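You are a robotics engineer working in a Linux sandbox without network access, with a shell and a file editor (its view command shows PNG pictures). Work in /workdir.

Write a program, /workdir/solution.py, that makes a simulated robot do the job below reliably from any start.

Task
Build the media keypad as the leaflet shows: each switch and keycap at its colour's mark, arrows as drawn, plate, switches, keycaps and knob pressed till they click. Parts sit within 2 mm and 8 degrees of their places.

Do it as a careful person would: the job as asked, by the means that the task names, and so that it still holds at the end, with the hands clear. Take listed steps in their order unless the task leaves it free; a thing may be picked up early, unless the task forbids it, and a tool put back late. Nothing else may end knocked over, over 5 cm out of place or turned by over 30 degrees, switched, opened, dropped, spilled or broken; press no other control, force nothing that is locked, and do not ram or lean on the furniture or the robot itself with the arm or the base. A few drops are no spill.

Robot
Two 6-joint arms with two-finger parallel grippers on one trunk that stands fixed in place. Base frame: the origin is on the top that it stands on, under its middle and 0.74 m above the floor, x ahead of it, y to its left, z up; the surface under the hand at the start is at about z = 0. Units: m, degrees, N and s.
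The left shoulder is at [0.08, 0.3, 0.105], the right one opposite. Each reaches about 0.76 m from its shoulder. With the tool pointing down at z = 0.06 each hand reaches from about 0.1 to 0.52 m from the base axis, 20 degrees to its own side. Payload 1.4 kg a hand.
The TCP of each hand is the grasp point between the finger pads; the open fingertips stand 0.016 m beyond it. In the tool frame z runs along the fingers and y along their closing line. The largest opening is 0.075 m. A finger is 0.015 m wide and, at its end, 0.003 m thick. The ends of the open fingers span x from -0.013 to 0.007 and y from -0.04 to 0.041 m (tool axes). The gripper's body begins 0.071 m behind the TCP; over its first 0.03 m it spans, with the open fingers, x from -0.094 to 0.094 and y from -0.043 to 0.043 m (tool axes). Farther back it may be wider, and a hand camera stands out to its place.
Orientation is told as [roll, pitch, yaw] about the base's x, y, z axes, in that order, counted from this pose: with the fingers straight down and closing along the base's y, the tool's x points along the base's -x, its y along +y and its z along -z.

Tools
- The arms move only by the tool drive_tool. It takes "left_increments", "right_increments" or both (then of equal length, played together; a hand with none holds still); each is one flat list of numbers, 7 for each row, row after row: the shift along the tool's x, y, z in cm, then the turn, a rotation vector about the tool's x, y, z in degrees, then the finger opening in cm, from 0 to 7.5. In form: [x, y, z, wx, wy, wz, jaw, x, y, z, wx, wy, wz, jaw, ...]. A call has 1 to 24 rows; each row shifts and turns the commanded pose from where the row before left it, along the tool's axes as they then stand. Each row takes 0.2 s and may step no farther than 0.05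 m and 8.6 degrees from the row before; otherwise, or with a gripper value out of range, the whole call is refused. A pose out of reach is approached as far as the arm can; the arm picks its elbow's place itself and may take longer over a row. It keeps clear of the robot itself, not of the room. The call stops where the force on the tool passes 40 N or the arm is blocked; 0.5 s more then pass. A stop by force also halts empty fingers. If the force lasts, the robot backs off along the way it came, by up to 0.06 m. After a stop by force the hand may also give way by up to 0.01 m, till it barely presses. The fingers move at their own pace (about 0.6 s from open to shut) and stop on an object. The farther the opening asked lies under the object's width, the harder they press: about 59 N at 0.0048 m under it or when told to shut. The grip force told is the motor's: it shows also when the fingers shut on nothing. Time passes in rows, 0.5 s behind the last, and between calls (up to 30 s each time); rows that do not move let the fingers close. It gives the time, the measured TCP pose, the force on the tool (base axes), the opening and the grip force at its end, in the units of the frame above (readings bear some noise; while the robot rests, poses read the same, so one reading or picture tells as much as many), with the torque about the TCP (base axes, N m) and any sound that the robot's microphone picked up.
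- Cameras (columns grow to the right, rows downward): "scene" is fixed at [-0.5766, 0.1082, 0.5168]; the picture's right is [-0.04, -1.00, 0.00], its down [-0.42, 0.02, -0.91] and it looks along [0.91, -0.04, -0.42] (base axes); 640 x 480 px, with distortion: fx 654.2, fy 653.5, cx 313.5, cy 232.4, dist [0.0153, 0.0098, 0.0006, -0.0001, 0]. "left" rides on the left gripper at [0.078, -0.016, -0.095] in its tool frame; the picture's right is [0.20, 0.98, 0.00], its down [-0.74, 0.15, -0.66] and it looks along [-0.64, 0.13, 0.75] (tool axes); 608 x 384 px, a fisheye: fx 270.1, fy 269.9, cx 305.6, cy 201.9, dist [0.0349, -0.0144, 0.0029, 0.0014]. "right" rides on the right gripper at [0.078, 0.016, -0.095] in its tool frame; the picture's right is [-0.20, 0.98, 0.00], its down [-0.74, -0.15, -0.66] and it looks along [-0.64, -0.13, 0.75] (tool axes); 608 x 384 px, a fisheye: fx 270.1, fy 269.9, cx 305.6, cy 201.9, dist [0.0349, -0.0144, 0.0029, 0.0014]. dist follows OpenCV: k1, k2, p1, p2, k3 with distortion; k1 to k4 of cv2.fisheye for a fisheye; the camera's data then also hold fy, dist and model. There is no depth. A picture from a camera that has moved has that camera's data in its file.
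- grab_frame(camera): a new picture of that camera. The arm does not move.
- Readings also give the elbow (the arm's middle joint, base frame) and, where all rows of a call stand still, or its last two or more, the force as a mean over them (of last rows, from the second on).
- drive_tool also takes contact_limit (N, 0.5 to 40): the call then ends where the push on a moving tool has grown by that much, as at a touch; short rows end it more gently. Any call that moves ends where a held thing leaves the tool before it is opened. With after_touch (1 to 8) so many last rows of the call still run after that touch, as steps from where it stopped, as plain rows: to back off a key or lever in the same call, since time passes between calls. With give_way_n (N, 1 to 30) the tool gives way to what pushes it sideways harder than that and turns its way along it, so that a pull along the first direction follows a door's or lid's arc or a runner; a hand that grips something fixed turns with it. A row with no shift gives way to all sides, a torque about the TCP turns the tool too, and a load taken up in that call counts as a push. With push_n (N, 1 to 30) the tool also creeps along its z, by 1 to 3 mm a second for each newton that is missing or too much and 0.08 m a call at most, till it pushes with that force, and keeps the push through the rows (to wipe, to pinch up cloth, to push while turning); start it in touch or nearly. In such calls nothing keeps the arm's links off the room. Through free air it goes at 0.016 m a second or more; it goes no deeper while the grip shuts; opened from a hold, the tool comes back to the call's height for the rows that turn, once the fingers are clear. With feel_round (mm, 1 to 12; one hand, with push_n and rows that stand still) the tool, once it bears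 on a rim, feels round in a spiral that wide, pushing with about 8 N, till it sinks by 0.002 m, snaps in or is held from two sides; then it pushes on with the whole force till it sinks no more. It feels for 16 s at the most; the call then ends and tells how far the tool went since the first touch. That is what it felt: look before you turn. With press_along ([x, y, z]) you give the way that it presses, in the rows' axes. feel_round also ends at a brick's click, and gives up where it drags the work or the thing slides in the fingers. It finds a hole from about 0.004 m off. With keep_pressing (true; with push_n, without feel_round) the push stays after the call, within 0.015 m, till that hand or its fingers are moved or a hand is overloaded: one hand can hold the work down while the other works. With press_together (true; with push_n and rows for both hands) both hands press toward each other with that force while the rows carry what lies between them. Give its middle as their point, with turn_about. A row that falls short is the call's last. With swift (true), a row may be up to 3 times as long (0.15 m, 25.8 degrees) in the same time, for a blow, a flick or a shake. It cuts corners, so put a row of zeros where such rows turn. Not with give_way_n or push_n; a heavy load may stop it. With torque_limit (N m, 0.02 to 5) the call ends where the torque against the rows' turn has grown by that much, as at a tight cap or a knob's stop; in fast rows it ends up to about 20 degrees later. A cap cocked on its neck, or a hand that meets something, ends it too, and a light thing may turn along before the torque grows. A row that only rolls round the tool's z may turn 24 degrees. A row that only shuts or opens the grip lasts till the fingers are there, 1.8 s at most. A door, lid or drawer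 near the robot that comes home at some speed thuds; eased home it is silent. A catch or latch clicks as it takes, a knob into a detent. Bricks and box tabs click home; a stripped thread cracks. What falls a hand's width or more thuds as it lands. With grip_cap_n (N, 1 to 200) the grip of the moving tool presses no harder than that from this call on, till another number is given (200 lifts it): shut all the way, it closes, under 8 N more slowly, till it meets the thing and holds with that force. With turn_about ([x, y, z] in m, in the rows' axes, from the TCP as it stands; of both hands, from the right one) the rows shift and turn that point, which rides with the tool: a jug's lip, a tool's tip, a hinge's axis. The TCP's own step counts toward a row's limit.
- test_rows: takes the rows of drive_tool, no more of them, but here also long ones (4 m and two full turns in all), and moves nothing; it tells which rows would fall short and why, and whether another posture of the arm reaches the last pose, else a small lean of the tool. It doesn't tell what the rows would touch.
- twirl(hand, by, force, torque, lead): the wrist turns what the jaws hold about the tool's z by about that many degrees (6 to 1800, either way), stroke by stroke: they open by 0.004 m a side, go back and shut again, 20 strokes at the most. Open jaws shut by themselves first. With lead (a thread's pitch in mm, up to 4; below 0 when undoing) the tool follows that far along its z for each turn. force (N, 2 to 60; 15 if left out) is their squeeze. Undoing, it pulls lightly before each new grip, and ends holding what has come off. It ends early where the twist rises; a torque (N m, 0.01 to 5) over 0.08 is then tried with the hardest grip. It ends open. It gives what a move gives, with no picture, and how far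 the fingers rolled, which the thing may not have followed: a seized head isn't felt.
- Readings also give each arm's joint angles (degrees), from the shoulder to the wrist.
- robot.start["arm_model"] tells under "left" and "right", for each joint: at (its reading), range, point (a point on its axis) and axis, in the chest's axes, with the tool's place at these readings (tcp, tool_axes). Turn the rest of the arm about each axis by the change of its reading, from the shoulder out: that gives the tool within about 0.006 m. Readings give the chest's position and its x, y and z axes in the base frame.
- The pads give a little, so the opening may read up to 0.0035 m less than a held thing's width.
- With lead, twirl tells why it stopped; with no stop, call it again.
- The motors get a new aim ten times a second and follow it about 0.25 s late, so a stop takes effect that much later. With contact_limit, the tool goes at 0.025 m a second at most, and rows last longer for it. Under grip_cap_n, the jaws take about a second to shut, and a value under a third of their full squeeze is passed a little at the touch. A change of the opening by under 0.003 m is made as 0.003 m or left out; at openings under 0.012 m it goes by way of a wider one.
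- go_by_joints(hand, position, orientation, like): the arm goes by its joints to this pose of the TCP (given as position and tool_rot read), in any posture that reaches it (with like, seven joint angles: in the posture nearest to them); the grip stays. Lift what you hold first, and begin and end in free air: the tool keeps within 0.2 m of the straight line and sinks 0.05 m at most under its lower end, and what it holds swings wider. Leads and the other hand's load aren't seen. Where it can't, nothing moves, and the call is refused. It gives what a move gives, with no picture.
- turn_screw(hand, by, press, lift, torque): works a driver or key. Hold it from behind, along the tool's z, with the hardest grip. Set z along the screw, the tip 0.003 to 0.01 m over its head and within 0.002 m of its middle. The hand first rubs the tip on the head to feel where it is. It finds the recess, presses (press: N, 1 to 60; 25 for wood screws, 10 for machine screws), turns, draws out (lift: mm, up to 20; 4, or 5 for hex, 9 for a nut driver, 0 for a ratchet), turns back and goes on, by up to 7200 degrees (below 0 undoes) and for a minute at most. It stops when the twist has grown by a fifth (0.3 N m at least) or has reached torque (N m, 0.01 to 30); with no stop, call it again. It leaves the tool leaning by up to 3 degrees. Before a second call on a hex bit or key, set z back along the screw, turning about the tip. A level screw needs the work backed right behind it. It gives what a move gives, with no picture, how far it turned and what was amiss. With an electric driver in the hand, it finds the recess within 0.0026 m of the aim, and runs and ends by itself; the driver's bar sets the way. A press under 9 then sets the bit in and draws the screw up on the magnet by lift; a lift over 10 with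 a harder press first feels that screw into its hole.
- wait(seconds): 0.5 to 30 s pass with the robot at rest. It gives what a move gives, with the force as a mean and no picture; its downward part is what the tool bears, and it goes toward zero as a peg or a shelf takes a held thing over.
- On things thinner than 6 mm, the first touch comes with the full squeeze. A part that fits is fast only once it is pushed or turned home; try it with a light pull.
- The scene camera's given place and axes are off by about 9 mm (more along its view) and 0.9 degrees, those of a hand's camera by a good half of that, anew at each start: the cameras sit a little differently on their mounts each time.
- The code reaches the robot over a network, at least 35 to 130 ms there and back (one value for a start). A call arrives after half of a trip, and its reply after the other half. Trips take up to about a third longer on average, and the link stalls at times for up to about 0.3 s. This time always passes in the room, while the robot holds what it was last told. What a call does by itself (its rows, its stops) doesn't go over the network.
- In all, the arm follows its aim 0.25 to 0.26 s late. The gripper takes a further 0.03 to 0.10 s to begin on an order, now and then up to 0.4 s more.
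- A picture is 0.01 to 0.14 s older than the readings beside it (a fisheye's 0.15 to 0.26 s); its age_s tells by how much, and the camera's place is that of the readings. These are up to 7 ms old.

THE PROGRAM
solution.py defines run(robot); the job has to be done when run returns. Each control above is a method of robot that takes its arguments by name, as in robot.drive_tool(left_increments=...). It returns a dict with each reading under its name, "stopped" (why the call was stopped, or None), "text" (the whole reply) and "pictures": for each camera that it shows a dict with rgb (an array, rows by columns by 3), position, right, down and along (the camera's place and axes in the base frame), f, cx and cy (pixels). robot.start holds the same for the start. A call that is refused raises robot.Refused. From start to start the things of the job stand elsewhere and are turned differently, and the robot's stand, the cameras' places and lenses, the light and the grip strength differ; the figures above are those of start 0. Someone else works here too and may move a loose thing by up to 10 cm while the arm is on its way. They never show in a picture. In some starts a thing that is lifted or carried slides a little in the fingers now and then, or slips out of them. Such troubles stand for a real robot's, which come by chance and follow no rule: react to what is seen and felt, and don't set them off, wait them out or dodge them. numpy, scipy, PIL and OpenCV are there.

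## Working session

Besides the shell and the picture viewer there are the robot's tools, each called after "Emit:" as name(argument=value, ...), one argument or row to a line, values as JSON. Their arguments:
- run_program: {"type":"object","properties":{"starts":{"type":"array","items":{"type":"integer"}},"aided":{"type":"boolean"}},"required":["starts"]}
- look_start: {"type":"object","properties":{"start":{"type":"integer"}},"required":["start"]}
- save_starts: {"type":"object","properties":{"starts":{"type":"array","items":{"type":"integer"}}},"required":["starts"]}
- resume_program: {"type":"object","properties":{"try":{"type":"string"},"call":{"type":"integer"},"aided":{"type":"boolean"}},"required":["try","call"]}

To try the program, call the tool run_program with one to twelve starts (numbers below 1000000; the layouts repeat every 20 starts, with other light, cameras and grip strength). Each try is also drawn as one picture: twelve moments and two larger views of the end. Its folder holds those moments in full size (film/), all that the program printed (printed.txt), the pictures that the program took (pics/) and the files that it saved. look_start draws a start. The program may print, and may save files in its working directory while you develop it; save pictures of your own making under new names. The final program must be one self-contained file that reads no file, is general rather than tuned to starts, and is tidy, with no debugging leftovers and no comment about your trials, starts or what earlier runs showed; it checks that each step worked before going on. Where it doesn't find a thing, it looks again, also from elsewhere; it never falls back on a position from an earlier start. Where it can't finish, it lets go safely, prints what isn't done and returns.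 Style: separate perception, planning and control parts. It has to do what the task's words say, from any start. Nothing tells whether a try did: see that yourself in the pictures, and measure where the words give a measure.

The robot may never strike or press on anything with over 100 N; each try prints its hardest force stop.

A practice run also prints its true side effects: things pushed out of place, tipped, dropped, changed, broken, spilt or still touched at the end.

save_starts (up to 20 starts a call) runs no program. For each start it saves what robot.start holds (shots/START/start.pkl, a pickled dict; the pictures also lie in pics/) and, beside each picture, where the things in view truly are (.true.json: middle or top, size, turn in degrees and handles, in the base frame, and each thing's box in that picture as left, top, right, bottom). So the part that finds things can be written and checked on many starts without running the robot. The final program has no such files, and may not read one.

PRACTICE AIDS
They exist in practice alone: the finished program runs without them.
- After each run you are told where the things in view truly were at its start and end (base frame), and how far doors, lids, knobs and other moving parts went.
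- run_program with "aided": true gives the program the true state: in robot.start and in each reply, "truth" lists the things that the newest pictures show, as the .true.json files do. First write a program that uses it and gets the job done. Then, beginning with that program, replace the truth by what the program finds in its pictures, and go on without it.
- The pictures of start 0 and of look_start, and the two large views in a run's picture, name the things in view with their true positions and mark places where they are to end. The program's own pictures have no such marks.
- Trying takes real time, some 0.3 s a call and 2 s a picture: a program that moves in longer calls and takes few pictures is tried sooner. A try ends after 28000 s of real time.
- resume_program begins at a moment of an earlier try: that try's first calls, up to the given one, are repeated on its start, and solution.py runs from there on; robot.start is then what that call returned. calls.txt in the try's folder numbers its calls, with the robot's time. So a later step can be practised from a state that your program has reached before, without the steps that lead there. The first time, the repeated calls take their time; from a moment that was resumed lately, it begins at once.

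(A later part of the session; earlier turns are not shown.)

Emit:
run_program(
  starts=[159,179,199,151,152,156,149,154,155,140,141,146],
  aided=true,
)

```text
start 159: the program ran to its end; ended at 771 s after 677 calls; force stops 0; side effects: none; picture: runs/026_start159/film.png
truly, at the start (base frame, m): keypad case middle [0.227, -0.217, 0.012], turned 52.0 degrees; circuit board middle [0.282, -0.018, 0.01], turned 111.0 degrees; switch plate middle [0.171, -0.021, 0.016], turned -36.0 degrees; red key switch middle [0.514, -0.25, 0.009], turned -43.0 degrees; yellow key switch middle [0.36, -0.262, 0.009], turned 98.0 degrees; green key switch middle [0.519, -0.43, 0.009], turned 38.0 degrees; blue key switch middle [0.535, -0.187, 0.009], turned -100.0 degrees; purple key switch middle [0.474, -0.333, 0.014], turned -45.0 degrees; red keycap middle [0.368, -0.427, 0.006], turned 3.0 degrees; yellow keycap middle [0.333, -0.394, 0.006], turned -74.0 degrees; green keycap middle [0.296, -0.257, 0.006], turned 1.0 degrees; blue keycap middle [0.419, -0.492, 0.006], turned -16.0 degrees; purple keycap middle [0.401, -0.339, 0.006], turned 164.0 degrees; volume knob middle [0.412, -0.229, 0.008], turned 41.0 degrees; switch holder middle [0.474, -0.333, 0.004], turned -45.0 degrees; headphones middle [0.245, 0.363, 0.037], turned -57.0 degrees
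truly, at the end (base frame, m): keypad case middle [0.227, -0.216, 0.012], turned 52.0 degrees; circuit board middle [0.226, -0.217, 0.025], turned 52.0 degrees; switch plate middle [0.227, -0.216, 0.019], turned 51.0 degrees; red key switch middle [0.187, -0.266, 0.023], turned -39.0 degrees; green key switch middle [0.216, -0.23, 0.023], turned 51.0 degrees; blue key switch middle [0.23, -0.213, 0.023], turned 52.0 degrees; purple key switch middle [0.245, -0.195, 0.023], turned 52.0 degrees; red keycap middle [0.187, -0.266, 0.034], turned 51.0 degrees; yellow keycap middle [0.201, -0.248, 0.034], turned 50.0 degrees; green keycap middle [0.216, -0.23, 0.034], turned 51.0 degrees; blue keycap middle [0.23, -0.213, 0.034], turned 52.0 degrees; purple keycap middle [0.245, -0.195, 0.034], turned 141.0 degrees; volume knob middle [0.262, -0.171, 0.031], turned 149.0 degrees; headphones middle [0.245, 0.363, 0.037], turned -57.0 degrees; board rest middle [0.121, -0.078, 0.007], turned -45.0 degrees; water bottle middle [0.079, 0.571, 0.107], turned -45.0 degrees
Trying again: the right hand does not follow its aim.
Trying again: the green key switch does not lie as it did.
The keypad is built.
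cpu 62 calls 678

start 179: the program ran to its end; ended at 1163 s after 1019 calls; force stops 0; side effects: none; picture: runs/026_start179/film.png
truly, at the start (base frame, m): keypad case middle [0.227, -0.217, 0.012], turned 52.0 degrees; circuit board middle [0.282, -0.018, 0.01], turned 111.0 degrees; switch plate middle [0.171, -0.021, 0.016], turned -36.0 degrees; red key switch middle [0.514, -0.25, 0.009], turned -43.0 degrees; yellow key switch middle [0.36, -0.262, 0.009], turned 98.0 degrees; green key switch middle [0.519, -0.43, 0.009], turned 38.0 degrees; blue key switch middle [0.535, -0.187, 0.009], turned -100.0 degrees; purple key switch middle [0.474, -0.333, 0.014], turned -45.0 degrees; red keycap middle [0.368, -0.427, 0.006], turned 3.0 degrees; yellow keycap middle [0.333, -0.394, 0.006], turned -74.0 degrees; green keycap middle [0.296, -0.257, 0.006], turned 1.0 degrees; blue keycap middle [0.419, -0.492, 0.006], turned -16.0 degrees; purple keycap middle [0.401, -0.339, 0.006], turned 164.0 degrees; volume knob middle [0.412, -0.229, 0.008], turned 41.0 degrees; switch holder middle [0.474, -0.333, 0.004], turned -45.0 degrees; headphones middle [0.245, 0.363, 0.037], turned -57.0 degrees
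truly, at the end (base frame, m): keypad case middle [0.227, -0.216, 0.012], turned 52.0 degrees; circuit board middle [0.227, -0.217, 0.025], turned 52.0 degrees; switch plate middle [0.227, -0.216, 0.019], turned 52.0 degrees; red key switch middle [0.187, -0.267, 0.023], turned 52.0 degrees; yellow key switch middle [0.202, -0.249, 0.023], turned 51.0 degrees; green key switch middle [0.216, -0.231, 0.023], turned 142.0 degrees; blue key switch middle [0.23, -0.213, 0.023], turned 51.0 degrees; purple key switch middle [0.245, -0.195, 0.023], turned 51.0 degrees; red keycap middle [0.187, -0.267, 0.034], turned -38.0 degrees; yellow keycap middle [0.202, -0.249, 0.034], turned 51.0 degrees; green keycap middle [0.216, -0.231, 0.034], turned 51.0 degrees; blue keycap middle [0.23, -0.213, 0.034], turned 51.0 degrees; purple keycap middle [0.245, -0.195, 0.034], turned 141.0 degrees; volume knob middle [0.263, -0.171, 0.031], turned 146.0 degrees; headphones middle [0.245, 0.363, 0.037], turned -57.0 degrees; board rest middle [0.121, -0.078, 0.007], turned -45.0 degrees
Trying again: the right hand does not follow its aim.
Trying again: the right hand does not follow its aim.
Trying again: the right hand does not follow its aim.
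Trying again: the right hand does not follow its aim.
Trying again: the right hand does not follow its aim.
Trying again: something lies where the part was to be set down.
Trying again: something lies where the part was to be set down.
The keypad is built.
cpu 108 calls 1020

start 199: the program ran to its end; ended at 806 s after 709 calls; force stops 0; side effects: none; picture: runs/026_start199/film.png
truly, at the start (base frame, m): keypad case middle [0.227, -0.217, 0.012], turned 52.0 degrees; circuit board middle [0.282, -0.018, 0.01], turned 111.0 degrees; switch plate middle [0.171, -0.021, 0.016], turned -36.0 degrees; red key switch middle [0.514, -0.25, 0.009], turned -43.0 degrees; yellow key switch middle [0.36, -0.262, 0.009], turned 98.0 degrees; green key switch middle [0.519, -0.43, 0.009], turned 38.0 degrees; blue key switch middle [0.535, -0.187, 0.009], turned -100.0 degrees; purple key switch middle [0.474, -0.333, 0.014], turned -45.0 degrees; red keycap middle [0.368, -0.427, 0.006], turned 3.0 degrees; yellow keycap middle [0.333, -0.394, 0.006], turned -74.0 degrees; green keycap middle [0.296, -0.257, 0.006], turned 1.0 degrees; blue keycap middle [0.419, -0.492, 0.006], turned -16.0 degrees; purple keycap middle [0.401, -0.339, 0.006], turned 164.0 degrees; volume knob middle [0.412, -0.229, 0.008], turned 41.0 degrees; switch holder middle [0.474, -0.333, 0.004], turned -45.0 degrees; headphones middle [0.245, 0.363, 0.037], turned -57.0 degrees
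truly, at the end (base frame, m): keypad case middle [0.227, -0.217, 0.012], turned 52.0 degrees; circuit board middle [0.227, -0.217, 0.025], turned 52.0 degrees; switch plate middle [0.227, -0.217, 0.019], turned 52.0 degrees; red key switch middle [0.188, -0.267, 0.023], turned -39.0 degrees; yellow key switch middle [0.202, -0.249, 0.023], turned 52.0 degrees; green key switch middle [0.216, -0.231, 0.023], turned -129.0 degrees; blue key switch middle [0.23, -0.213, 0.023], turned 52.0 degrees; purple key switch middle [0.245, -0.195, 0.023], turned 52.0 degrees; red keycap middle [0.188, -0.267, 0.034], turned 52.0 degrees; yellow keycap middle [0.202, -0.249, 0.034], turned 51.0 degrees; green keycap middle [0.216, -0.231, 0.034], turned 52.0 degrees; blue keycap middle [0.23, -0.213, 0.034], turned 52.0 degrees; purple keycap middle [0.245, -0.195, 0.034], turned 142.0 degrees; volume knob middle [0.263, -0.171, 0.031], turned 121.0 degrees; headphones middle [0.245, 0.363, 0.037], turned -57.0 degrees; board rest middle [0.121, -0.078, 0.007], turned -45.0 degrees
Trying again: the right hand does not follow its aim.
Trying again: the right hand does not follow its aim.
Trying again: the right hand does not follow its aim.
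Trying again: the red key switch does not lie as it did.
The keypad is built.
cpu 67 calls 710

start 151: the program ran to its end; ended at 839 s after 746 calls; force stops 0; side effects: none; picture: runs/026_start151/film.png
truly, at the start (base frame, m): keypad case middle [0.386, 0.095, 0.012], turned -29.0 degrees; circuit board middle [0.281, 0.299, 0.01], turned -20.0 degrees; switch plate middle [0.581, 0.253, 0.016], turned -156.0 degrees; red key switch middle [0.223, -0.037, 0.009], turned 144.0 degrees; yellow key switch middle [0.262, 0.178, 0.009], turned -21.0 degrees; green key switch middle [0.192, -0.135, 0.009], turned 23.0 degrees; blue key switch middle [0.205, -0.002, 0.014], turned -137.0 degrees; purple key switch middle [0.181, -0.025, 0.014], turned -137.0 degrees; red keycap middle [0.17, 0.101, 0.006], turned 134.0 degrees; yellow keycap middle [0.12, 0.109, 0.006], turned -149.0 degrees; green keycap middle [0.17, 0.253, 0.006], turned -34.0 degrees; blue keycap middle [0.229, -0.104, 0.006], turned -83.0 degrees; purple keycap middle [0.059, 0.149, 0.006], turned -113.0 degrees; volume knob middle [0.441, -0.02, 0.008], turned 131.0 degrees; board rest middle [0.452, 0.339, 0.007], turned -135.0 degrees; computer mouse middle [0.307, -0.386, 0.019], turned -120.0 degrees
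truly, at the end (base frame, m): keypad case middle [0.387, 0.094, 0.012], turned -29.0 degrees; circuit board middle [0.386, 0.095, 0.025], turned -29.0 degrees; switch plate middle [0.387, 0.094, 0.019], turned -30.0 degrees; red key switch middle [0.331, 0.126, 0.023], turned 60.0 degrees; yellow key switch middle [0.351, 0.115, 0.023], turned -29.0 degrees; green key switch middle [0.371, 0.103, 0.023], turned -29.0 degrees; blue key switch middle [0.391, 0.092, 0.023], turned -30.0 degrees; purple key switch middle [0.411, 0.081, 0.023], turned 150.0 degrees; red keycap middle [0.331, 0.126, 0.034], turned 61.0 degrees; yellow keycap middle [0.351, 0.115, 0.034], turned -29.0 degrees; green keycap middle [0.371, 0.103, 0.034], turned -29.0 degrees; blue keycap middle [0.391, 0.092, 0.034], turned -29.0 degrees; purple keycap middle [0.411, 0.081, 0.034], turned -119.0 degrees; volume knob middle [0.437, 0.066, 0.031], turned 133.0 degrees; computer mouse middle [0.307, -0.386, 0.019], turned -120.0 degrees; board rest middle [0.452, 0.339, 0.007], turned -135.0 degrees
The keypad is built.
cpu 70 calls 747

start 152: the program ran to its end; ended at 753 s after 654 calls; force stops 0; side effects: none; picture: runs/026_start152/film.png
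truly, at the start (base frame, m): keypad case middle [0.365, 0.137, 0.012], turned -128.0 degrees; circuit board middle [0.293, 0.293, 0.01], turned -74.0 degrees; switch plate middle [0.537, 0.278, 0.016], turned -152.0 degrees; red key switch middle [0.234, -0.108, 0.009], turned 81.0 degrees; yellow key switch middle [0.239, 0.087, 0.009], turned 153.0 degrees; green key switch middle [0.184, -0.081, 0.009], turned 56.0 degrees; blue key switch middle [0.288, -0.004, 0.009], turned 18.0 degrees; purple key switch middle [0.224, -0.047, 0.009], turned 129.0 degrees; red keycap middle [0.16, 0.079, 0.006], turned 70.0 degrees; yellow keycap middle [0.082, 0.111, 0.006], turned -166.0 degrees; blue keycap middle [0.081, 0.007, 0.006], turned -138.0 degrees; purple keycap middle [0.147, 0.147, 0.006], turned -113.0 degrees; volume knob middle [0.351, 0.033, 0.008], turned -113.0 degrees; board rest middle [0.452, 0.339, 0.007], turned -135.0 degrees; computer mouse middle [0.307, -0.386, 0.019], turned -120.0 degrees; plate rest middle [0.537, 0.278, 0.007], turned -152.0 degrees
truly, at the end (base frame, m): keypad case middle [0.365, 0.137, 0.012], turned -128.0 degrees; circuit board middle [0.364, 0.137, 0.025], turned -128.0 degrees; switch plate middle [0.365, 0.137, 0.019], turned -128.0 degrees; red key switch middle [0.404, 0.188, 0.023], turned 142.0 degrees; red keycap middle [0.404, 0.188, 0.034], turned -127.0 degrees; yellow keycap middle [0.39, 0.17, 0.034], turned -128.0 degrees; green keycap middle [0.376, 0.151, 0.034], turned -127.0 degrees; blue keycap middle [0.362, 0.133, 0.034], turned -127.0 degrees; purple keycap middle [0.348, 0.115, 0.034], turned 53.0 degrees; volume knob middle [0.329, 0.091, 0.031], turned -148.0 degrees; computer mouse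 middle [0.307, -0.386, 0.019], turned -120.0 degrees; board rest middle [0.452, 0.339, 0.007], turned -135.0 degrees; switch holder middle [0.197, -0.015, 0.004], turned -135.0 degrees; plate rest middle [0.537, 0.278, 0.007], turned -152.0 degrees; leaflet middle [0.508, -0.011, 0.133], turned -132.0 degrees
The keypad is built.
cpu 59 calls 655

start 156: the program ran to its end; ended at 968 s after 827 calls; force stops 0; side effects: none; picture: runs/026_start156/film.png
truly, at the start (base frame, m): keypad case middle [0.256, 0.178, 0.012], turned 106.0 degrees; circuit board middle [0.381, 0.41, 0.018], turned 128.0 degrees; switch plate middle [0.526, 0.168, 0.016], turned -136.0 degrees; red key switch middle [0.226, -0.147, 0.009], turned 54.0 degrees; yellow key switch middle [0.289, -0.061, 0.009], turned -129.0 degrees; green key switch middle [0.044, -0.133, 0.009], turned 36.0 degrees; blue key switch middle [0.186, -0.026, 0.014], turned -135.0 degrees; purple key switch middle [0.26, -0.104, 0.009], turned 175.0 degrees; red keycap middle [0.142, 0.077, 0.006], turned 166.0 degrees; yellow keycap middle [0.07, -0.083, 0.006], turned -111.0 degrees; green keycap middle [0.18, 0.049, 0.006], turned 156.0 degrees; blue keycap middle [-0.05, -0.068, 0.006], turned -9.0 degrees; purple keycap middle [0.123, 0.126, 0.006], turned 65.0 degrees; volume knob middle [0.354, 0.039, 0.008], turned -118.0 degrees; board rest middle [0.33, 0.351, 0.007], turned -154.0 degrees; computer mouse middle [0.272, -0.421, 0.019], turned -120.0 degrees
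truly, at the end (base frame, m): keypad case middle [0.256, 0.178, 0.012], turned 106.0 degrees; circuit board middle [0.256, 0.178, 0.025], turned 106.0 degrees; switch plate middle [0.256, 0.178, 0.019], turned 106.0 degrees; red key switch middle [0.274, 0.116, 0.023], turned 16.0 degrees; yellow key switch middle [0.268, 0.138, 0.023], turned 105.0 degrees; green key switch middle [0.261, 0.161, 0.023], turned 106.0 degrees; blue key switch middle [0.255, 0.183, 0.023], turned -164.0 degrees; purple key switch middle [0.249, 0.205, 0.023], turned -74.0 degrees; red keycap middle [0.274, 0.116, 0.034], turned -74.0 degrees; yellow keycap middle [0.268, 0.138, 0.034], turned 106.0 degrees; green keycap middle [0.261, 0.161, 0.034], turned 106.0 degrees; blue keycap middle [0.255, 0.183, 0.034], turned 105.0 degrees; purple keycap middle [0.249, 0.205, 0.034], turned 15.0 degrees; volume knob middle [0.24, 0.234, 0.031], turned -90.0 degrees; computer mouse middle [0.272, -0.421, 0.019], turned -120.0 degrees; board rest middle [0.33, 0.351, 0.007], turned -154.0 degrees
Trying again: the red key switch does not lie as it did.
Trying again: the right arm was stopped on its way.
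Trying again: the right arm was stopped on its way.
Trying again: the right arm was stopped on its way.
Trying again: the volume knob has turned in the fingers.
The keypad is built.
cpu 70 calls 828

start 149: the program ran to its end; ended at 779 s after 647 calls; force stops 0; side effects: none; picture: runs/026_start149/film.png
truly, at the start (base frame, m): keypad case middle [0.331, 0.039, 0.012], turned 122.0 degrees; circuit board middle [0.269, 0.422, 0.012], turned -121.0 degrees; switch plate middle [0.478, 0.179, 0.016], turned -128.0 degrees; red key switch middle [0.2, 0.074, 0.009], turned -167.0 degrees; yellow key switch middle [0.071, 0.095, 0.009], turned -46.0 degrees; green key switch middle [0.309, -0.106, 0.009], turned 137.0 degrees; blue key switch middle [0.232, 0.125, 0.009], turned 95.0 degrees; purple key switch middle [0.162, -0.05, 0.014], turned -135.0 degrees; red keycap middle [0.173, 0.21, 0.006], turned -36.0 degrees; yellow keycap middle [0.056, -0.088, 0.006], turned -166.0 degrees; green keycap middle [0.156, 0.138, 0.006], turned 136.0 degrees; blue keycap middle [-0.022, -0.118, 0.006], turned -140.0 degrees; purple keycap middle [0.01, 0.101, 0.006], turned -139.0 degrees; volume knob middle [0.237, -0.105, 0.008], turned 75.0 degrees; plate rest middle [0.478, 0.179, 0.007], turned -128.0 degrees; board rest middle [0.256, 0.331, 0.007], turned -129.0 degrees
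truly, at the end (base frame, m): keypad case middle [0.331, 0.038, 0.012], turned 122.0 degrees; circuit board middle [0.331, 0.039, 0.025], turned 123.0 degrees; switch plate middle [0.331, 0.038, 0.019], turned 122.0 degrees; red key switch middle [0.365, -0.016, 0.023], turned 122.0 degrees; yellow key switch middle [0.353, 0.004, 0.023], turned -58.0 degrees; green key switch middle [0.341, 0.023, 0.023], turned 32.0 degrees; blue key switch middle [0.328, 0.042, 0.023], turned 32.0 degrees; purple key switch middle [0.316, 0.062, 0.023], turned -148.0 degrees; red keycap middle [0.365, -0.016, 0.034], turned -58.0 degrees; yellow keycap middle [0.353, 0.004, 0.034], turned 121.0 degrees; green keycap middle [0.341, 0.023, 0.034], turned 122.0 degrees; blue keycap middle [0.328, 0.042, 0.034], turned 122.0 degrees; purple keycap middle [0.316, 0.062, 0.034], turned -147.0 degrees; volume knob middle [0.299, 0.087, 0.031], turned -17.0 degrees; board rest middle [0.256, 0.331, 0.007], turned -129.0 degrees; computer mouse middle [0.272, -0.421, 0.019], turned -120.0 degrees
Trying again: the volume knob does not lie as it did.
The keypad is built.
cpu 58 calls 648

start 154: the program ran to its end; ended at 881 s after 720 calls; force stops 0; side effects: none; picture: runs/026_start154/film.png
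truly, at the start (base frame, m): keypad case middle [0.254, 0.052, 0.012], turned -174.0 degrees; circuit board middle [0.251, 0.199, 0.02], turned 88.0 degrees; switch plate middle [0.308, 0.268, 0.016], turned -79.0 degrees; red key switch middle [0.356, -0.239, 0.014], turned -98.0 degrees; yellow key switch middle [0.371, -0.138, 0.014], turned -98.0 degrees; green key switch middle [0.179, -0.302, 0.009], turned 79.0 degrees; blue key switch middle [0.182, -0.032, 0.009], turned 18.0 degrees; purple key switch middle [0.361, -0.205, 0.014], turned -98.0 degrees; red keycap middle [0.249, -0.129, 0.006], turned -17.0 degrees; yellow keycap middle [0.163, -0.184, 0.006], turned -105.0 degrees; green keycap middle [0.305, -0.157, 0.006], turned 15.0 degrees; blue keycap middle [0.365, -0.357, 0.006], turned 163.0 degrees; purple keycap middle [0.244, -0.196, 0.006], turned -128.0 degrees; volume knob middle [0.247, -0.028, 0.008], turned 63.0 degrees; plate rest middle [0.308, 0.268, 0.007], turned -79.0 degrees; switch holder middle [0.361, -0.205, 0.004], turned -98.0 degrees
truly, at the end (base frame, m): keypad case middle [0.254, 0.052, 0.012], turned -174.0 degrees; circuit board middle [0.254, 0.051, 0.025], turned -174.0 degrees; switch plate middle [0.254, 0.052, 0.019], turned -174.0 degrees; red key switch middle [0.318, 0.059, 0.023], turned 96.0 degrees; yellow key switch middle [0.295, 0.056, 0.023], turned -83.0 degrees; green key switch middle [0.272, 0.054, 0.023], turned 5.0 degrees; blue key switch middle [0.249, 0.051, 0.023], turned -85.0 degrees; purple key switch middle [0.226, 0.049, 0.023], turned -84.0 degrees; red keycap middle [0.318, 0.059, 0.034], turned 6.0 degrees; yellow keycap middle [0.295, 0.056, 0.034], turned -173.0 degrees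; green keycap middle [0.272, 0.054, 0.034], turned -173.0 degrees; blue keycap middle [0.249, 0.051, 0.034], turned -174.0 degrees; purple keycap middle [0.226, 0.049, 0.034], turned 96.0 degrees; volume knob middle [0.196, 0.045, 0.031], turned -83.0 degrees; board rest middle [0.219, 0.251, 0.007], turned -80.0 degrees; plate rest middle [0.308, 0.268, 0.007], turned -79.0 degrees
Trying again: the circuit board slipped out of the fingers.
Trying again: the circuit board does not lie as it did.
Trying again: the circuit board does not lie as it did.
Trying again: the circuit board does not lie as it did.
The keypad is built.
cpu 76 calls 721

start 155: the program ran to its end; ended at 844 s after 729 calls; force stops 0; side effects: none; picture: runs/026_start155/film.png
truly, at the start (base frame, m): keypad case middle [0.29, -0.115, 0.012], turned -42.0 degrees; circuit board middle [0.204, -0.146, 0.01], turned -39.0 degrees; switch plate middle [0.226, 0.107, 0.016], turned -29.0 degrees; red key switch middle [0.484, -0.114, 0.009], turned -129.0 degrees; yellow key switch middle [0.355, -0.047, 0.009], turned -153.0 degrees; green key switch middle [0.523, -0.31, 0.014], turned -45.0 degrees; blue key switch middle [0.457, -0.031, 0.009], turned -75.0 degrees; purple key switch middle [0.474, -0.262, 0.014], turned -45.0 degrees; red keycap middle [0.336, -0.319, 0.006], turned 50.0 degrees; yellow keycap middle [0.363, -0.392, 0.006], turned 106.0 degrees; green keycap middle [0.39, -0.245, 0.006], turned 151.0 degrees; blue keycap middle [0.409, -0.443, 0.006], turned -15.0 degrees; purple keycap middle [0.377, -0.338, 0.006], turned 113.0 degrees; volume knob middle [0.371, 0.01, 0.008], turned -160.0 degrees; switch holder middle [0.474, -0.262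, 0.004], turned -45.0 degrees; headphones middle [0.245, 0.434, 0.037], turned -57.0 degrees
truly, at the end (base frame, m): keypad case middle [0.289, -0.115, 0.012], turned -42.0 degrees; circuit board middle [0.289, -0.116, 0.025], turned -42.0 degrees; switch plate middle [0.289, -0.115, 0.019], turned -42.0 degrees; red key switch middle [0.242, -0.073, 0.023], turned 138.0 degrees; yellow key switch middle [0.259, -0.088, 0.023], turned 48.0 degrees; green key switch middle [0.276, -0.103, 0.023], turned -42.0 degrees; blue key switch middle [0.293, -0.119, 0.023], turned 137.0 degrees; purple key switch middle [0.31, -0.134, 0.023], turned -42.0 degrees; red keycap middle [0.242, -0.073, 0.034], turned -42.0 degrees; yellow keycap middle [0.259, -0.088, 0.034], turned -41.0 degrees; green keycap middle [0.276, -0.103, 0.034], turned -42.0 degrees; blue keycap middle [0.293, -0.119, 0.034], turned -42.0 degrees; purple keycap middle [0.31, -0.134, 0.034], turned -42.0 degrees; volume knob middle [0.332, -0.154, 0.031], turned 39.0 degrees; headphones middle [0.245, 0.434, 0.037], turned -57.0 degrees; plate rest middle [0.226, 0.107, 0.007], turned -29.0 degrees
Trying again: the red key switch does not lie as it did.
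Trying again: the hand does not get down to the green key switch.
Trying again: the purple keycap slipped out of the fingers.
The keypad is built.
cpu 65 calls 730

start 140: the program ran to its end; ended at 1023 s after 860 calls; force stops 1, the hardest at 40 N; side effects: none; picture: runs/026_start140/film.png
truly, at the start (base frame, m): keypad case middle [0.371, 0.094, 0.012], turned -58.0 degrees; circuit board middle [0.298, 0.303, 0.01], turned -109.0 degrees; switch plate middle [0.521, 0.183, 0.016], turned -116.0 degrees; red key switch middle [0.372, -0.048, 0.009], turned 75.0 degrees; yellow key switch middle [0.336, 0.007, 0.009], turned -16.0 degrees; green key switch middle [0.2, -0.087, 0.009], turned -148.0 degrees; blue key switch middle [0.293, -0.009, 0.009], turned -56.0 degrees; purple key switch middle [0.156, 0.024, 0.009], turned 88.0 degrees; red keycap middle [0.139, 0.121, 0.006], turned -179.0 degrees; yellow keycap middle [0.035, 0.092, 0.006], turned -155.0 degrees; green keycap middle [0.213, 0.157, 0.006], turned -26.0 degrees; blue keycap middle [0.171, -0.167, 0.006], turned 175.0 degrees; purple keycap middle [0.202, 0.06, 0.006], turned -126.0 degrees; volume knob middle [0.278, 0.076, 0.008], turned -132.0 degrees; board rest middle [0.473, 0.297, 0.007], turned -153.0 degrees; computer mouse middle [0.272, -0.421, 0.019], turned -120.0 degrees
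truly, at the end (base frame, m): keypad case middle [0.372, 0.094, 0.012], turned -58.0 degrees; circuit board middle [0.371, 0.094, 0.025], turned -58.0 degrees; switch plate middle [0.371, 0.094, 0.02], turned -58.0 degrees; red key switch middle [0.338, 0.148, 0.024], turned 32.0 degrees; yellow key switch middle [0.35, 0.129, 0.024], turned 31.0 degrees; green key switch middle [0.362, 0.109, 0.024], turned 122.0 degrees; blue key switch middle [0.374, 0.09, 0.024], turned 32.0 degrees; purple key switch middle [0.386, 0.07, 0.024], turned 32.0 degrees; red keycap middle [0.338, 0.148, 0.036], turned -58.0 degrees; yellow keycap middle [0.35, 0.129, 0.036], turned -57.0 degrees; green keycap middle [0.362, 0.109, 0.036], turned -58.0 degrees; blue keycap middle [0.374, 0.09, 0.036], turned -59.0 degrees; purple keycap middle [0.386, 0.07, 0.036], turned -58.0 degrees; volume knob middle [0.402, 0.045, 0.031], turned -102.0 degrees; computer mouse middle [0.272, -0.421, 0.019], turned -120.0 degrees; switch holder middle [0.162, -0.05, 0.004], turned -135.0 degrees
Trying again: the red key switch slipped out of the fingers.
Trying again: the red key switch slipped out of the fingers.
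Trying again: something lies where the part was to be set down.
Trying again: the right arm was stopped on its way.
Trying again: something lies where the part was to be set down.
Trying again: something lies where the part was to be set down.
Trying again: something lies where the part was to be set down.
Trying again: something lies where the part was to be set down.
The keypad is built.
cpu 104 calls 861

start 141: the program ran to its end; ended at 810 s after 645 calls; force stops 0; side effects: none; picture: runs/026_start141/film.png
truly, at the start (base frame, m): keypad case middle [0.322, 0.419, 0.012], turned 95.0 degrees; circuit board middle [0.405, 0.045, 0.01], turned -134.0 degrees; switch plate middle [0.542, 0.308, 0.016], turned -129.0 degrees; red key switch middle [0.217, -0.132, 0.009], turned -70.0 degrees; yellow key switch middle [0.268, 0.081, 0.009], turned 179.0 degrees; green key switch middle [0.258, -0.146, 0.009], turned -144.0 degrees; blue key switch middle [0.312, -0.063, 0.009], turned 32.0 degrees; purple key switch middle [0.197, -0.015, 0.014], turned -135.0 degrees; red keycap middle [0.305, 0.057, 0.006], turned 98.0 degrees; yellow keycap middle [0.184, -0.086, 0.006], turned -142.0 degrees; green keycap middle [0.172, 0.092, 0.006], turned -32.0 degrees; blue keycap middle [0.106, -0.09, 0.006], turned 109.0 degrees; purple keycap middle [0.092, 0.002, 0.006], turned 83.0 degrees; volume knob middle [0.291, 0.117, 0.008], turned -123.0 degrees; board rest middle [0.452, 0.339, 0.007], turned -135.0 degrees; computer mouse middle [0.307, -0.386, 0.019], turned -120.0 degrees
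truly, at the end (base frame, m): keypad case middle [0.322, 0.42, 0.012], turned 95.0 degrees; circuit board middle [0.322, 0.419, 0.025], turned 95.0 degrees; switch plate middle [0.322, 0.42, 0.019], turned 95.0 degrees; red key switch middle [0.327, 0.356, 0.023], turned -175.0 degrees; red keycap middle [0.327, 0.356, 0.034], turned -175.0 degrees; yellow keycap middle [0.325, 0.379, 0.034], turned 95.0 degrees; green keycap middle [0.324, 0.402, 0.034], turned 96.0 degrees; blue keycap middle [0.322, 0.425, 0.034], turned 95.0 degrees; purple keycap middle [0.32, 0.447, 0.034], turned -175.0 degrees; volume knob middle [0.317, 0.477, 0.031], turned -38.0 degrees; computer mouse middle [0.307, -0.386, 0.019], turned -120.0 degrees; board rest middle [0.452, 0.339, 0.007], turned -135.0 degrees; switch holder middle [0.197, -0.015, 0.004], turned -135.0 degrees; plate rest middle [0.542, 0.308, 0.007], turned -129.0 degrees; leaflet middle [0.536, -0.11, 0.133], turned -130.0 degrees
Trying again: there is no way to bring the green keycap to its place.
The keypad is built.
cpu 66 calls 646

start 146: the program ran to its end; ended at 666 s after 587 calls; force stops 0; side effects: none; picture: runs/026_start146/film.png
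truly, at the start (base frame, m): keypad case middle [0.389, 0.093, 0.012], turned 117.0 degrees; circuit board middle [0.221, 0.238, 0.01], turned 118.0 degrees; switch plate middle [0.514, 0.241, 0.016], turned -99.0 degrees; red key switch middle [0.209, 0.064, 0.009], turned 0.0 degrees; yellow key switch middle [0.295, 0.076, 0.009], turned -154.0 degrees; green key switch middle [0.151, -0.137, 0.009], turned -128.0 degrees; blue key switch middle [0.219, -0.006, 0.014], turned -134.0 degrees; purple key switch middle [0.195, -0.03, 0.014], turned -134.0 degrees; red keycap middle [0.107, 0.1, 0.006], turned -49.0 degrees; yellow keycap middle [0.264, -0.068, 0.006], turned 133.0 degrees; green keycap middle [0.103, 0.166, 0.006], turned 173.0 degrees; blue keycap middle [0.082, -0.093, 0.006], turned -165.0 degrees; purple keycap middle [0.173, 0.134, 0.006], turned 129.0 degrees; volume knob middle [0.339, -0.038, 0.008], turned -18.0 degrees; board rest middle [0.416, 0.303, 0.007], turned -135.0 degrees; plate rest middle [0.514, 0.241, 0.007], turned -99.0 degrees
truly, at the end (base frame, m): keypad case middle [0.389, 0.093, 0.012], turned 117.0 degrees; circuit board middle [0.389, 0.093, 0.025], turned 117.0 degrees; switch plate middle [0.389, 0.093, 0.019], turned 117.0 degrees; red key switch middle [0.418, 0.036, 0.023], turned -153.0 degrees; yellow key switch middle [0.408, 0.057, 0.023], turned -62.0 degrees; green key switch middle [0.397, 0.077, 0.023], turned -64.0 degrees; blue key switch middle [0.387, 0.097, 0.023], turned 117.0 degrees; purple key switch middle [0.376, 0.118, 0.023], turned -152.0 degrees; red keycap middle [0.418, 0.036, 0.034], turned -153.0 degrees; yellow keycap middle [0.408, 0.057, 0.034], turned 118.0 degrees;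 green keycap middle [0.397, 0.077, 0.034], turned 118.0 degrees; blue keycap middle [0.387, 0.097, 0.034], turned 118.0 degrees; purple keycap middle [0.376, 0.118, 0.034], turned -152.0 degrees; volume knob middle [0.362, 0.145, 0.031], turned -140.0 degrees; computer mouse middle [0.272, -0.421, 0.019], turned -120.0 degrees; board rest middle [0.416, 0.303, 0.007], turned -135.0 degrees
The keypad is built.
cpu 55 calls 588
```

```bash
cd /workdir; cp -r src src_026; ls runs | tail -20; cat runs/026_start140/printed.txt; wc runs/026_start140/notes.txt; grep -c leant runs/026_*/notes.txt
```

```text
025_start127
025_start128
025_start130
025_start131
025_start132
025_start134
025_start135
025_start139
026_start140
026_start141
026_start146
026_start149
026_start151
026_start152
026_start154
026_start155
026_start156
026_start159
026_start179
026_start199
Trying again: the red key switch slipped out of the fingers.
Trying again: the red key switch slipped out of the fingers.
Trying again: something lies where the part was to be set down.
Trying again: the right arm was stopped on its way.
Trying again: something lies where the part was to be set down.
Trying again: something lies where the part was to be set down.
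Trying again: something lies where the part was to be set down.
Trying again: something lies where the part was to be set down.
The keypad is built.
cpu 104 calls 861
  842 12795 65916 runs/026_start140/notes.txt
runs/026_start140/notes.txt:0
runs/026_start141/notes.txt:0
runs/026_start146/notes.txt:0
runs/026_start149/notes.txt:0
runs/026_start151/notes.txt:0
runs/026_start152/notes.txt:0
runs/026_start154/notes.txt:0
runs/026_start155/notes.txt:0
runs/026_start156/notes.txt:0
runs/026_start159/notes.txt:0
runs/026_start179/notes.txt:0
runs/026_start199/notes.txt:0
```

```bash
cd /workdir; cat src/i_job.py
```

```text
# ======================================================================================
# The job
# ======================================================================================

SURVEY = (np.array([(70, 0, 95, 84, 90, -40), (40, 0, 95, 84, 90, 100), Chain.PARKED]),
          np.array([(20, 20, 75, 76, 90, 0), (0, 0, 95, 84, 90, -75)], float))
BESIDE = [list(itertools.product((-60, 0, 60), (side * 50, side * 75))) for side in (-1, 1)]
SEARCH = np.vstack([np.zeros((2, 2)), ring(1, 0, sides=4)[:, :2], ring(1.8, 0, sides=6)[:, :2]])


class Hitch(Exception):
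    """A step did not work, so the job looks again and tries another way."""


class Impasse(Exception):
    """A part cannot be mounted."""


class Job:
    def __init__(self, robot):
        belief = Belief()
        self.arms = [Arm(robot, belief, side) for side in ("left", "right")]
        self.parts = [Part(belief, design) for design in designs()]
        self.keypad = self.parts[0]
        self.sight = Sight(belief, self.arms, self.parts, robot.start["pictures"]["scene"])
        self.planner = Planner(self.arms, self.sight)
        self.active = self.arms[0]
        self.flaws = []

    # ---- moving

    def check(self, arm, arrived):
        """Makes sure that a move was made and that what was held still is."""
        held = self.sight.held_by(arm)
        if not arrived:
            arm.set_jaws(arm.jaws)
        if held and arm.opening < 2:
            self.sight.lose(held)
            arm.line(raised(arm.pose, HOVER))
            self.look(arm, [held])
            raise Hitch(f"the {held.name} slipped out of the fingers")
        if not arrived:
            raise Hitch(f"the {arm.side} arm was stopped on its way")

    def line(self, arm, goal):
        self.check(arm, arm.line(goal))

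    def go(self, arm, joints, jaws=None):
        """Takes an arm to a posture. Where the robot bars the way, its pole is given a wider berth."""
        crowding = self.planner.crowding(arm)
        if crowding > 4:
            arm.line(raised(arm.pose, min(crowding + 12, HOVER)))
        if arm.adrift:
            arm.align_aim(arm.joints)
        if jaws is not None and abs(jaws - arm.jaws) > 2:
            arm.set_jaws(jaws)
        for berth in (0, 30, 55):
            arrived = arm.run(self.planner.route(arm, joints, berth))
            if arrived or arm.reply["stopped"]:
                break
            arm.align_aim(arm.joints)
        self.check(arm, arrived)

    @staticmethod
    def draw_in(arm):
        """Takes a hand straight back from where it starts, which may be close by the leaflet or behind it."""
        for share in (0.05, 0.1):
            arm.align_aim(arm.joints + share * (Chain.PARKED - arm.joints))
        arm.run(np.linspace(arm.joints, Chain.PARKED, 10)[1:])

    def park(self, arm):
        if np.abs(arm.joints - Chain.PARKED).max() > 5:
            self.go(arm, Chain.PARKED)

    def travel(self, arm, joints, jaws=None):
        """Takes one arm to a posture, with the other out of its way, and readies it for fine moves."""
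        if np.isnan(joints).any():
            raise Hitch("the place is out of reach")
        self.park(self.arms[1 - self.arms.index(arm)])
        self.active = arm
        self.go(arm, joints, jaws)
        arm.align_aim(arm.joints)

    # ---- looking

    def look(self, arm, wanted=()):
        view = arm.picture()
        self.sight.survey(arm, view, wanted)
        return view

    def look_round(self, wander=False):
        """Surveys the table with each empty hand: at first from close to the robot, to learn where the leaflet stands."""
        for postures in SURVEY:
            for arm, joints in itertools.product([arm for arm in self.arms if not self.sight.held_by(arm)], postures):
                with contextlib.suppress(Hitch):
                    self.travel(arm, self.planner.outlook(arm, joints, wander), 75)
                    self.sight.overlook(arm, arm.picture())
            self.sight.leaflet.locate()

    def find(self, part):
        """Follows up sightings till a part is recognised; where they run out, the hands look round again."""
        visited, rounds = [], 0
        while part.frame is None:
            point = self.planner.lead(part, visited)
            if point is None or len(visited) > 8:
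                if rounds == 4:
                    raise Impasse(f"the {part.name} is not to be found")
                visited, rounds = [], rounds + 1
                part.lenience = 0.15 * rounds
                self.look_round(wander=True)
                continue
            visited.append(point)
            arm, tool = self.planner.viewpoint(point, part.large, self.active) or (None, None)
            if arm:
                self.planner.shun(arm, tool)
                with contextlib.suppress(Hitch):
                    self.travel(arm, arm.joints_for(tool))
                    self.look(arm)

    def expect(self, arm, part):
        """Looks at a part that the hand has come to, and makes sure that it is still where it was."""
        before = part.pose
        view = self.look(arm, [part])
        if part.frame is not None and not part.large:
            self.sight.confirm(arm, view, part)
        if part.frame is None or max(gap(before, part.pose)) > 15:
            raise Hitch(f"the {part.name} does not lie as it did")

    # ---- taking and setting down

    def pick(self, leg, part):
        arm = leg.arm

        def over(height):
            return raised(part.pose @ leg.grasp, height)

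        def approach(height):
            self.line(arm, over(height))
            before = part.pose
            if self.sight.follow(arm, arm.picture(), part) is False and height > 2:
                part.forget()
            if part.frame is None or gap(before, part.pose)[1] > 15:
                raise Hitch(f"the {part.name} does not lie as it did")

        self.travel(arm, arm.joints_for(over(HOVER)), leg.width + 14)
        self.expect(arm, part)
        approach(20 if part.large else apply(part.pose, part.points)[:, 2].max() - apply(over(0), TIP)[2] + 6)
        approach(1.5)
        self.check(arm, arm.trim(over(0), TIP, np.array([np.inf, 0.12, np.inf, 0.2, 0.3, 0.6])))
        if gap(over(0), arm.pose)[0] > 3:
            raise Hitch(f"the hand does not get down to the {part.name}")
        arm.set_jaws(0)
        note('GRIP', part.name, arm.opening, twist_between(over(0), arm.pose)[:3])
        if not -4.5 < arm.opening - leg.width < 1.5:
            arm.set_jaws(leg.width + 14)
            arm.line(raised(arm.pose, HOVER))
            part.forget()
            raise Hitch(f"the fingers did not close on the {part.name} as they should")
        part.grip(arm, leg.grasp)
        self.line(arm, raised(arm.pose, HOVER))
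        self.look(arm)
        note_held(leg, part)

    def let_go(self, arm, part, width):
        arm.relax()
        arm.set_jaws(width + 8)
        part.pass_to(None, spread((0.7, 0.7, 1.5), 1.5))
        arm.line(raised(arm.pose, HOVER))

    def set_down(self, leg, part):
        """Sets the held part on the table, to take it anew from another side or with the other hand."""
        arm = leg.arm

        def over(height):
            return shift(z=height) @ leg.place @ inverse(part.frame)

        self.travel(arm, arm.joints_for(over(HOVER)))
        self.look(arm)
        if not self.planner.room().is_clear(leg.place[None], part, 4)[0]:
            raise Hitch("something lies where the part was to be set down")
        if not leg.has_slid(part):
            self.line(arm, over(5))
            self.check(arm, arm.sink(over(-4), part.frame[:3, 3]))
            self.let_go(arm, part, leg.width)
            part.loosen((2, 2, 1), (2, 2, 5))
            self.look(arm, [part])

    # ---- mounting

    def sight_in(self, arm, part):
        """Measures the held part and the keypad from close by."""
        view = arm.picture()
        self.sight.follow(arm, view, part)
        if self.sight.follow(arm, view, self.keypad) is False and not part.large:
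            raise Hitch("the keypad does not lie as it did")

    def insert(self, leg, part):
        """Lowers the held part into its seat, searching round the aim where it is caught on the rim."""
        arm, design, keypad = leg.arm, part.design, self.keypad

        def over(height, offset=(0, 0)):
            if leg.has_slid(part):
                raise Hitch(f"the {part.name} has turned in the fingers")
            return keypad.pose @ leg.seat @ shift(*offset, height) @ inverse(part.frame)

        def sitting():
            return inverse(keypad.pose @ leg.seat) @ part.pose

        def has_sunk(highest):
            depth = max(design.sunk, highest - 1.3 - design.rim / 3)
            return sitting()[2, 3] < depth and np.hypot(*sitting()[:2, 3]) < 3 and tilt(sitting()) < 8

        def approach(height, offset=(0, 0)):
            for _ in range(3):
                self.line(arm, over(height, offset))
                self.sight_in(arm, part)
                if max(gap(shift(*offset, height), sitting())) < 2.2 + height / 15:
                    break

        for offsets in BESIDE if part.large else [[(0, 0)]]:
            tool = self.planner.best_view(arm, [over(HOVER, offset) for offset in offsets], keypad)
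            self.travel(arm, arm.joints_for(tool))
            self.expect(arm, keypad)
        approach(design.rim + 16)
        clicks, highest = arm.clicks, 0
        for count, offset in enumerate(SEARCH * (1.3 if part.large else 0.7)):
            approach(design.rim + 4, offset)
            tolerances = np.array([np.inf, np.inf, np.inf, 0.06, 0.08, 0.15 if part.large else 0.5])
            self.check(arm, arm.trim(over(design.rim, offset), part.frame[:3, 3], tolerances))
            if np.hypot(*sitting()[:2, 3] - offset) > 2.5:
                raise Hitch(f"the {arm.side} hand does not follow its aim")
            self.check(arm, arm.sink(over(-2), part.frame[:3, 3]))
            entered = sitting()[2, 3] < (design.rim + design.sunk) / 2 + 0.3
            note_try(self, leg, part, offset, entered)
            if entered or design.rim < 3 or count % 4 == 3:
                self.press(arm, part.frame[:3, 3], design.force)
                part.loosen((0.3, 0.05, 0.5), (0.2, 1, 0.2))
            keypad.loosen((0.3, 0.3, 0), (0, 0, 0.15))
            highest = max(highest, sitting()[2, 3])
            if arm.clicks == clicks and has_sunk(highest):
                self.sight_in(arm, part)
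            if arm.clicks > clicks or has_sunk(highest):
                self.let_go(arm, part, leg.width)
                return self.inspect(arm, part, arm.clicks > clicks)
        if design.reversible and part.tumbled:
            part.reverse()
        raise Hitch(f"the {part.name} does not go in")

    def press(self, arm, point, limit):
        """Pushes down with a point of the tool, harder and harder till something clicks."""
        clicks = arm.clicks
        for force in np.arange(6, max(limit, 6) + 1, 3.7):
            pushed = arm.push(point, -force * Z)
            note('  press', force, arm.force, arm.clicks - clicks)
            if not pushed or arm.clicks > clicks or np.linalg.norm(arm.force) > 34:
                break
        arm.relax()
        if arm.clicks == clicks:
            self.check(arm, True)

    def tamp(self, part):
        """Presses a part home with the shut fingertips, where it stands in its seat but has not clicked."""

        def over(height, axes):
            return shift(*apply(part.pose, part.design.crown) + height * Z) @ pose(rotation=axes[:3, :3]) @ shift(*-TIP)

        poses = [over(30, turn(Z, yaw) @ pose(rotation=POINTING_DOWN) @ turn(Y, pitch))
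                 for yaw in range(0, 360, 30) for pitch in (-30, -15, 0, 15)]
        arm, tool = self.planner.handiest(poses, self.active)
        self.planner.shun(arm, tool)
        self.travel(arm, arm.joints_for(tool), 0)
        self.look(arm, [part])
        if part.frame is None or not self.sight.is_seated(part, 2.5):
            raise Hitch(f"the {part.name} does not stand in its seat")
        self.line(arm, over(5, tool))
        self.sight.follow(arm, arm.picture(), self.keypad)
        clicks = arm.clicks
        part.tampings += 1
        self.check(arm, arm.trim(over(2, tool), TIP, np.array([np.inf, np.inf, np.inf, 0.15, 0.15, np.inf])))
        self.check(arm, arm.sink(over(-3, tool), TIP))
        self.press(arm, TIP, part.design.force + 4)
        arm.line(raised(arm.pose, HOVER))
        part.loosen(0.7, 1.5)
        self.inspect(arm, part, arm.clicks > clicks)

    def inspect(self, arm, part, clicked):
        """Looks how a part sits in its seat, and counts it as mounted once it has clicked.

        So is one that sits truly and yields no more to the fingertips, as its click may have gone unheard.
        """
        self.keypad.loosen((0.5, 0.5, 0), (0, 0, 0.3))
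        view = arm.picture()
        seen = self.sight.follow(arm, view, part)
        self.sight.follow(arm, view, self.keypad)
        note_seated(part, (seen, clicked), twist_between(np.eye(4), self.sight.sitting(part)[1]))
        if clicked or (seen and part.tampings >= 2 and self.sight.is_seated(part, 1.2)):
            if part.has_arrow and gap(np.eye(4), self.sight.sitting(part)[1])[1] > 45:
                self.flaws.append(f"the arrow of the {part.name} points the wrong way")
            self.sight.mount(part)
        elif seen is False:
            part.forget()

    def advance(self, part):
        """Takes the next step toward mounting a part."""
        self.find(self.keypad)
        self.find(part)
        if self.sight.is_seated(part, 3 if part.large else 2.2) and part.tampings < 2:
            return self.tamp(part) if part.design.force else self.sight.mount(part)
        leg = self.planner.leg(part, self.keypad) or (part.holder and self.planner.riddance(part))
        if not leg:
            self.planner.forgive()
            if not part.holder:
                part.forget()
            raise Hitch(f"there is no way to bring the {part.name} to its place")
        tool = (leg.place if part.holder else part.pose) @ leg.grasp
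        try:
            (self.pick if not part.holder else self.set_down if leg.seat is None else self.insert)(leg, part)
        except Hitch:
            self.planner.shun(leg.arm, tool)
            if leg.arm.adrift and not part.holder and part.frame is not None:
                part.forget()
            raise

    def mount(self, part):
        self.planner.forgive()
        for _ in range(30):
            try:
                self.advance(part)
            except Hitch as hitch:
                print(f"Trying again: {hitch}.")
                note('HITCH', hitch)
            if part in self.sight.mounted:
                return
        raise Impasse(f"the {part.name} could not be mounted")

    def build(self):
        for arm in self.arms:
            self.sight.overlook(arm, arm.view)
            self.draw_in(arm)
        self.sight.leaflet.locate()
        self.look_round()
        for part in self.parts[1:]:
            self.mount(part)

    def withdraw(self):
        """Sets down what a hand still holds and takes both hands clear."""
        self.planner.forgive()
        for arm, _ in itertools.product(self.arms, range(6)):
            with contextlib.suppress(Hitch):
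                held = self.sight.held_by(arm)
                leg = held and self.planner.riddance(held)
                if leg:
                    self.planner.shun(arm, leg.place @ leg.grasp)
                    self.set_down(leg, held)
                if not self.sight.held_by(arm):
                    self.park(arm)

    def report(self):
        undone = self.flaws + [f"the {part.name} is not mounted" for part in self.parts[1:] if part not in self.sight.mounted]
        print(f"Not finished: {'; '.join(undone)}." if undone else "The keypad is built.")


def run(robot):
    job = JOB[0] = Job(robot)
    try:
        job.build()
    except (Impasse, ValueError) as trouble:
        job.flaws.append(str(trouble))
    finally:
        job.withdraw()
        job.report()
```

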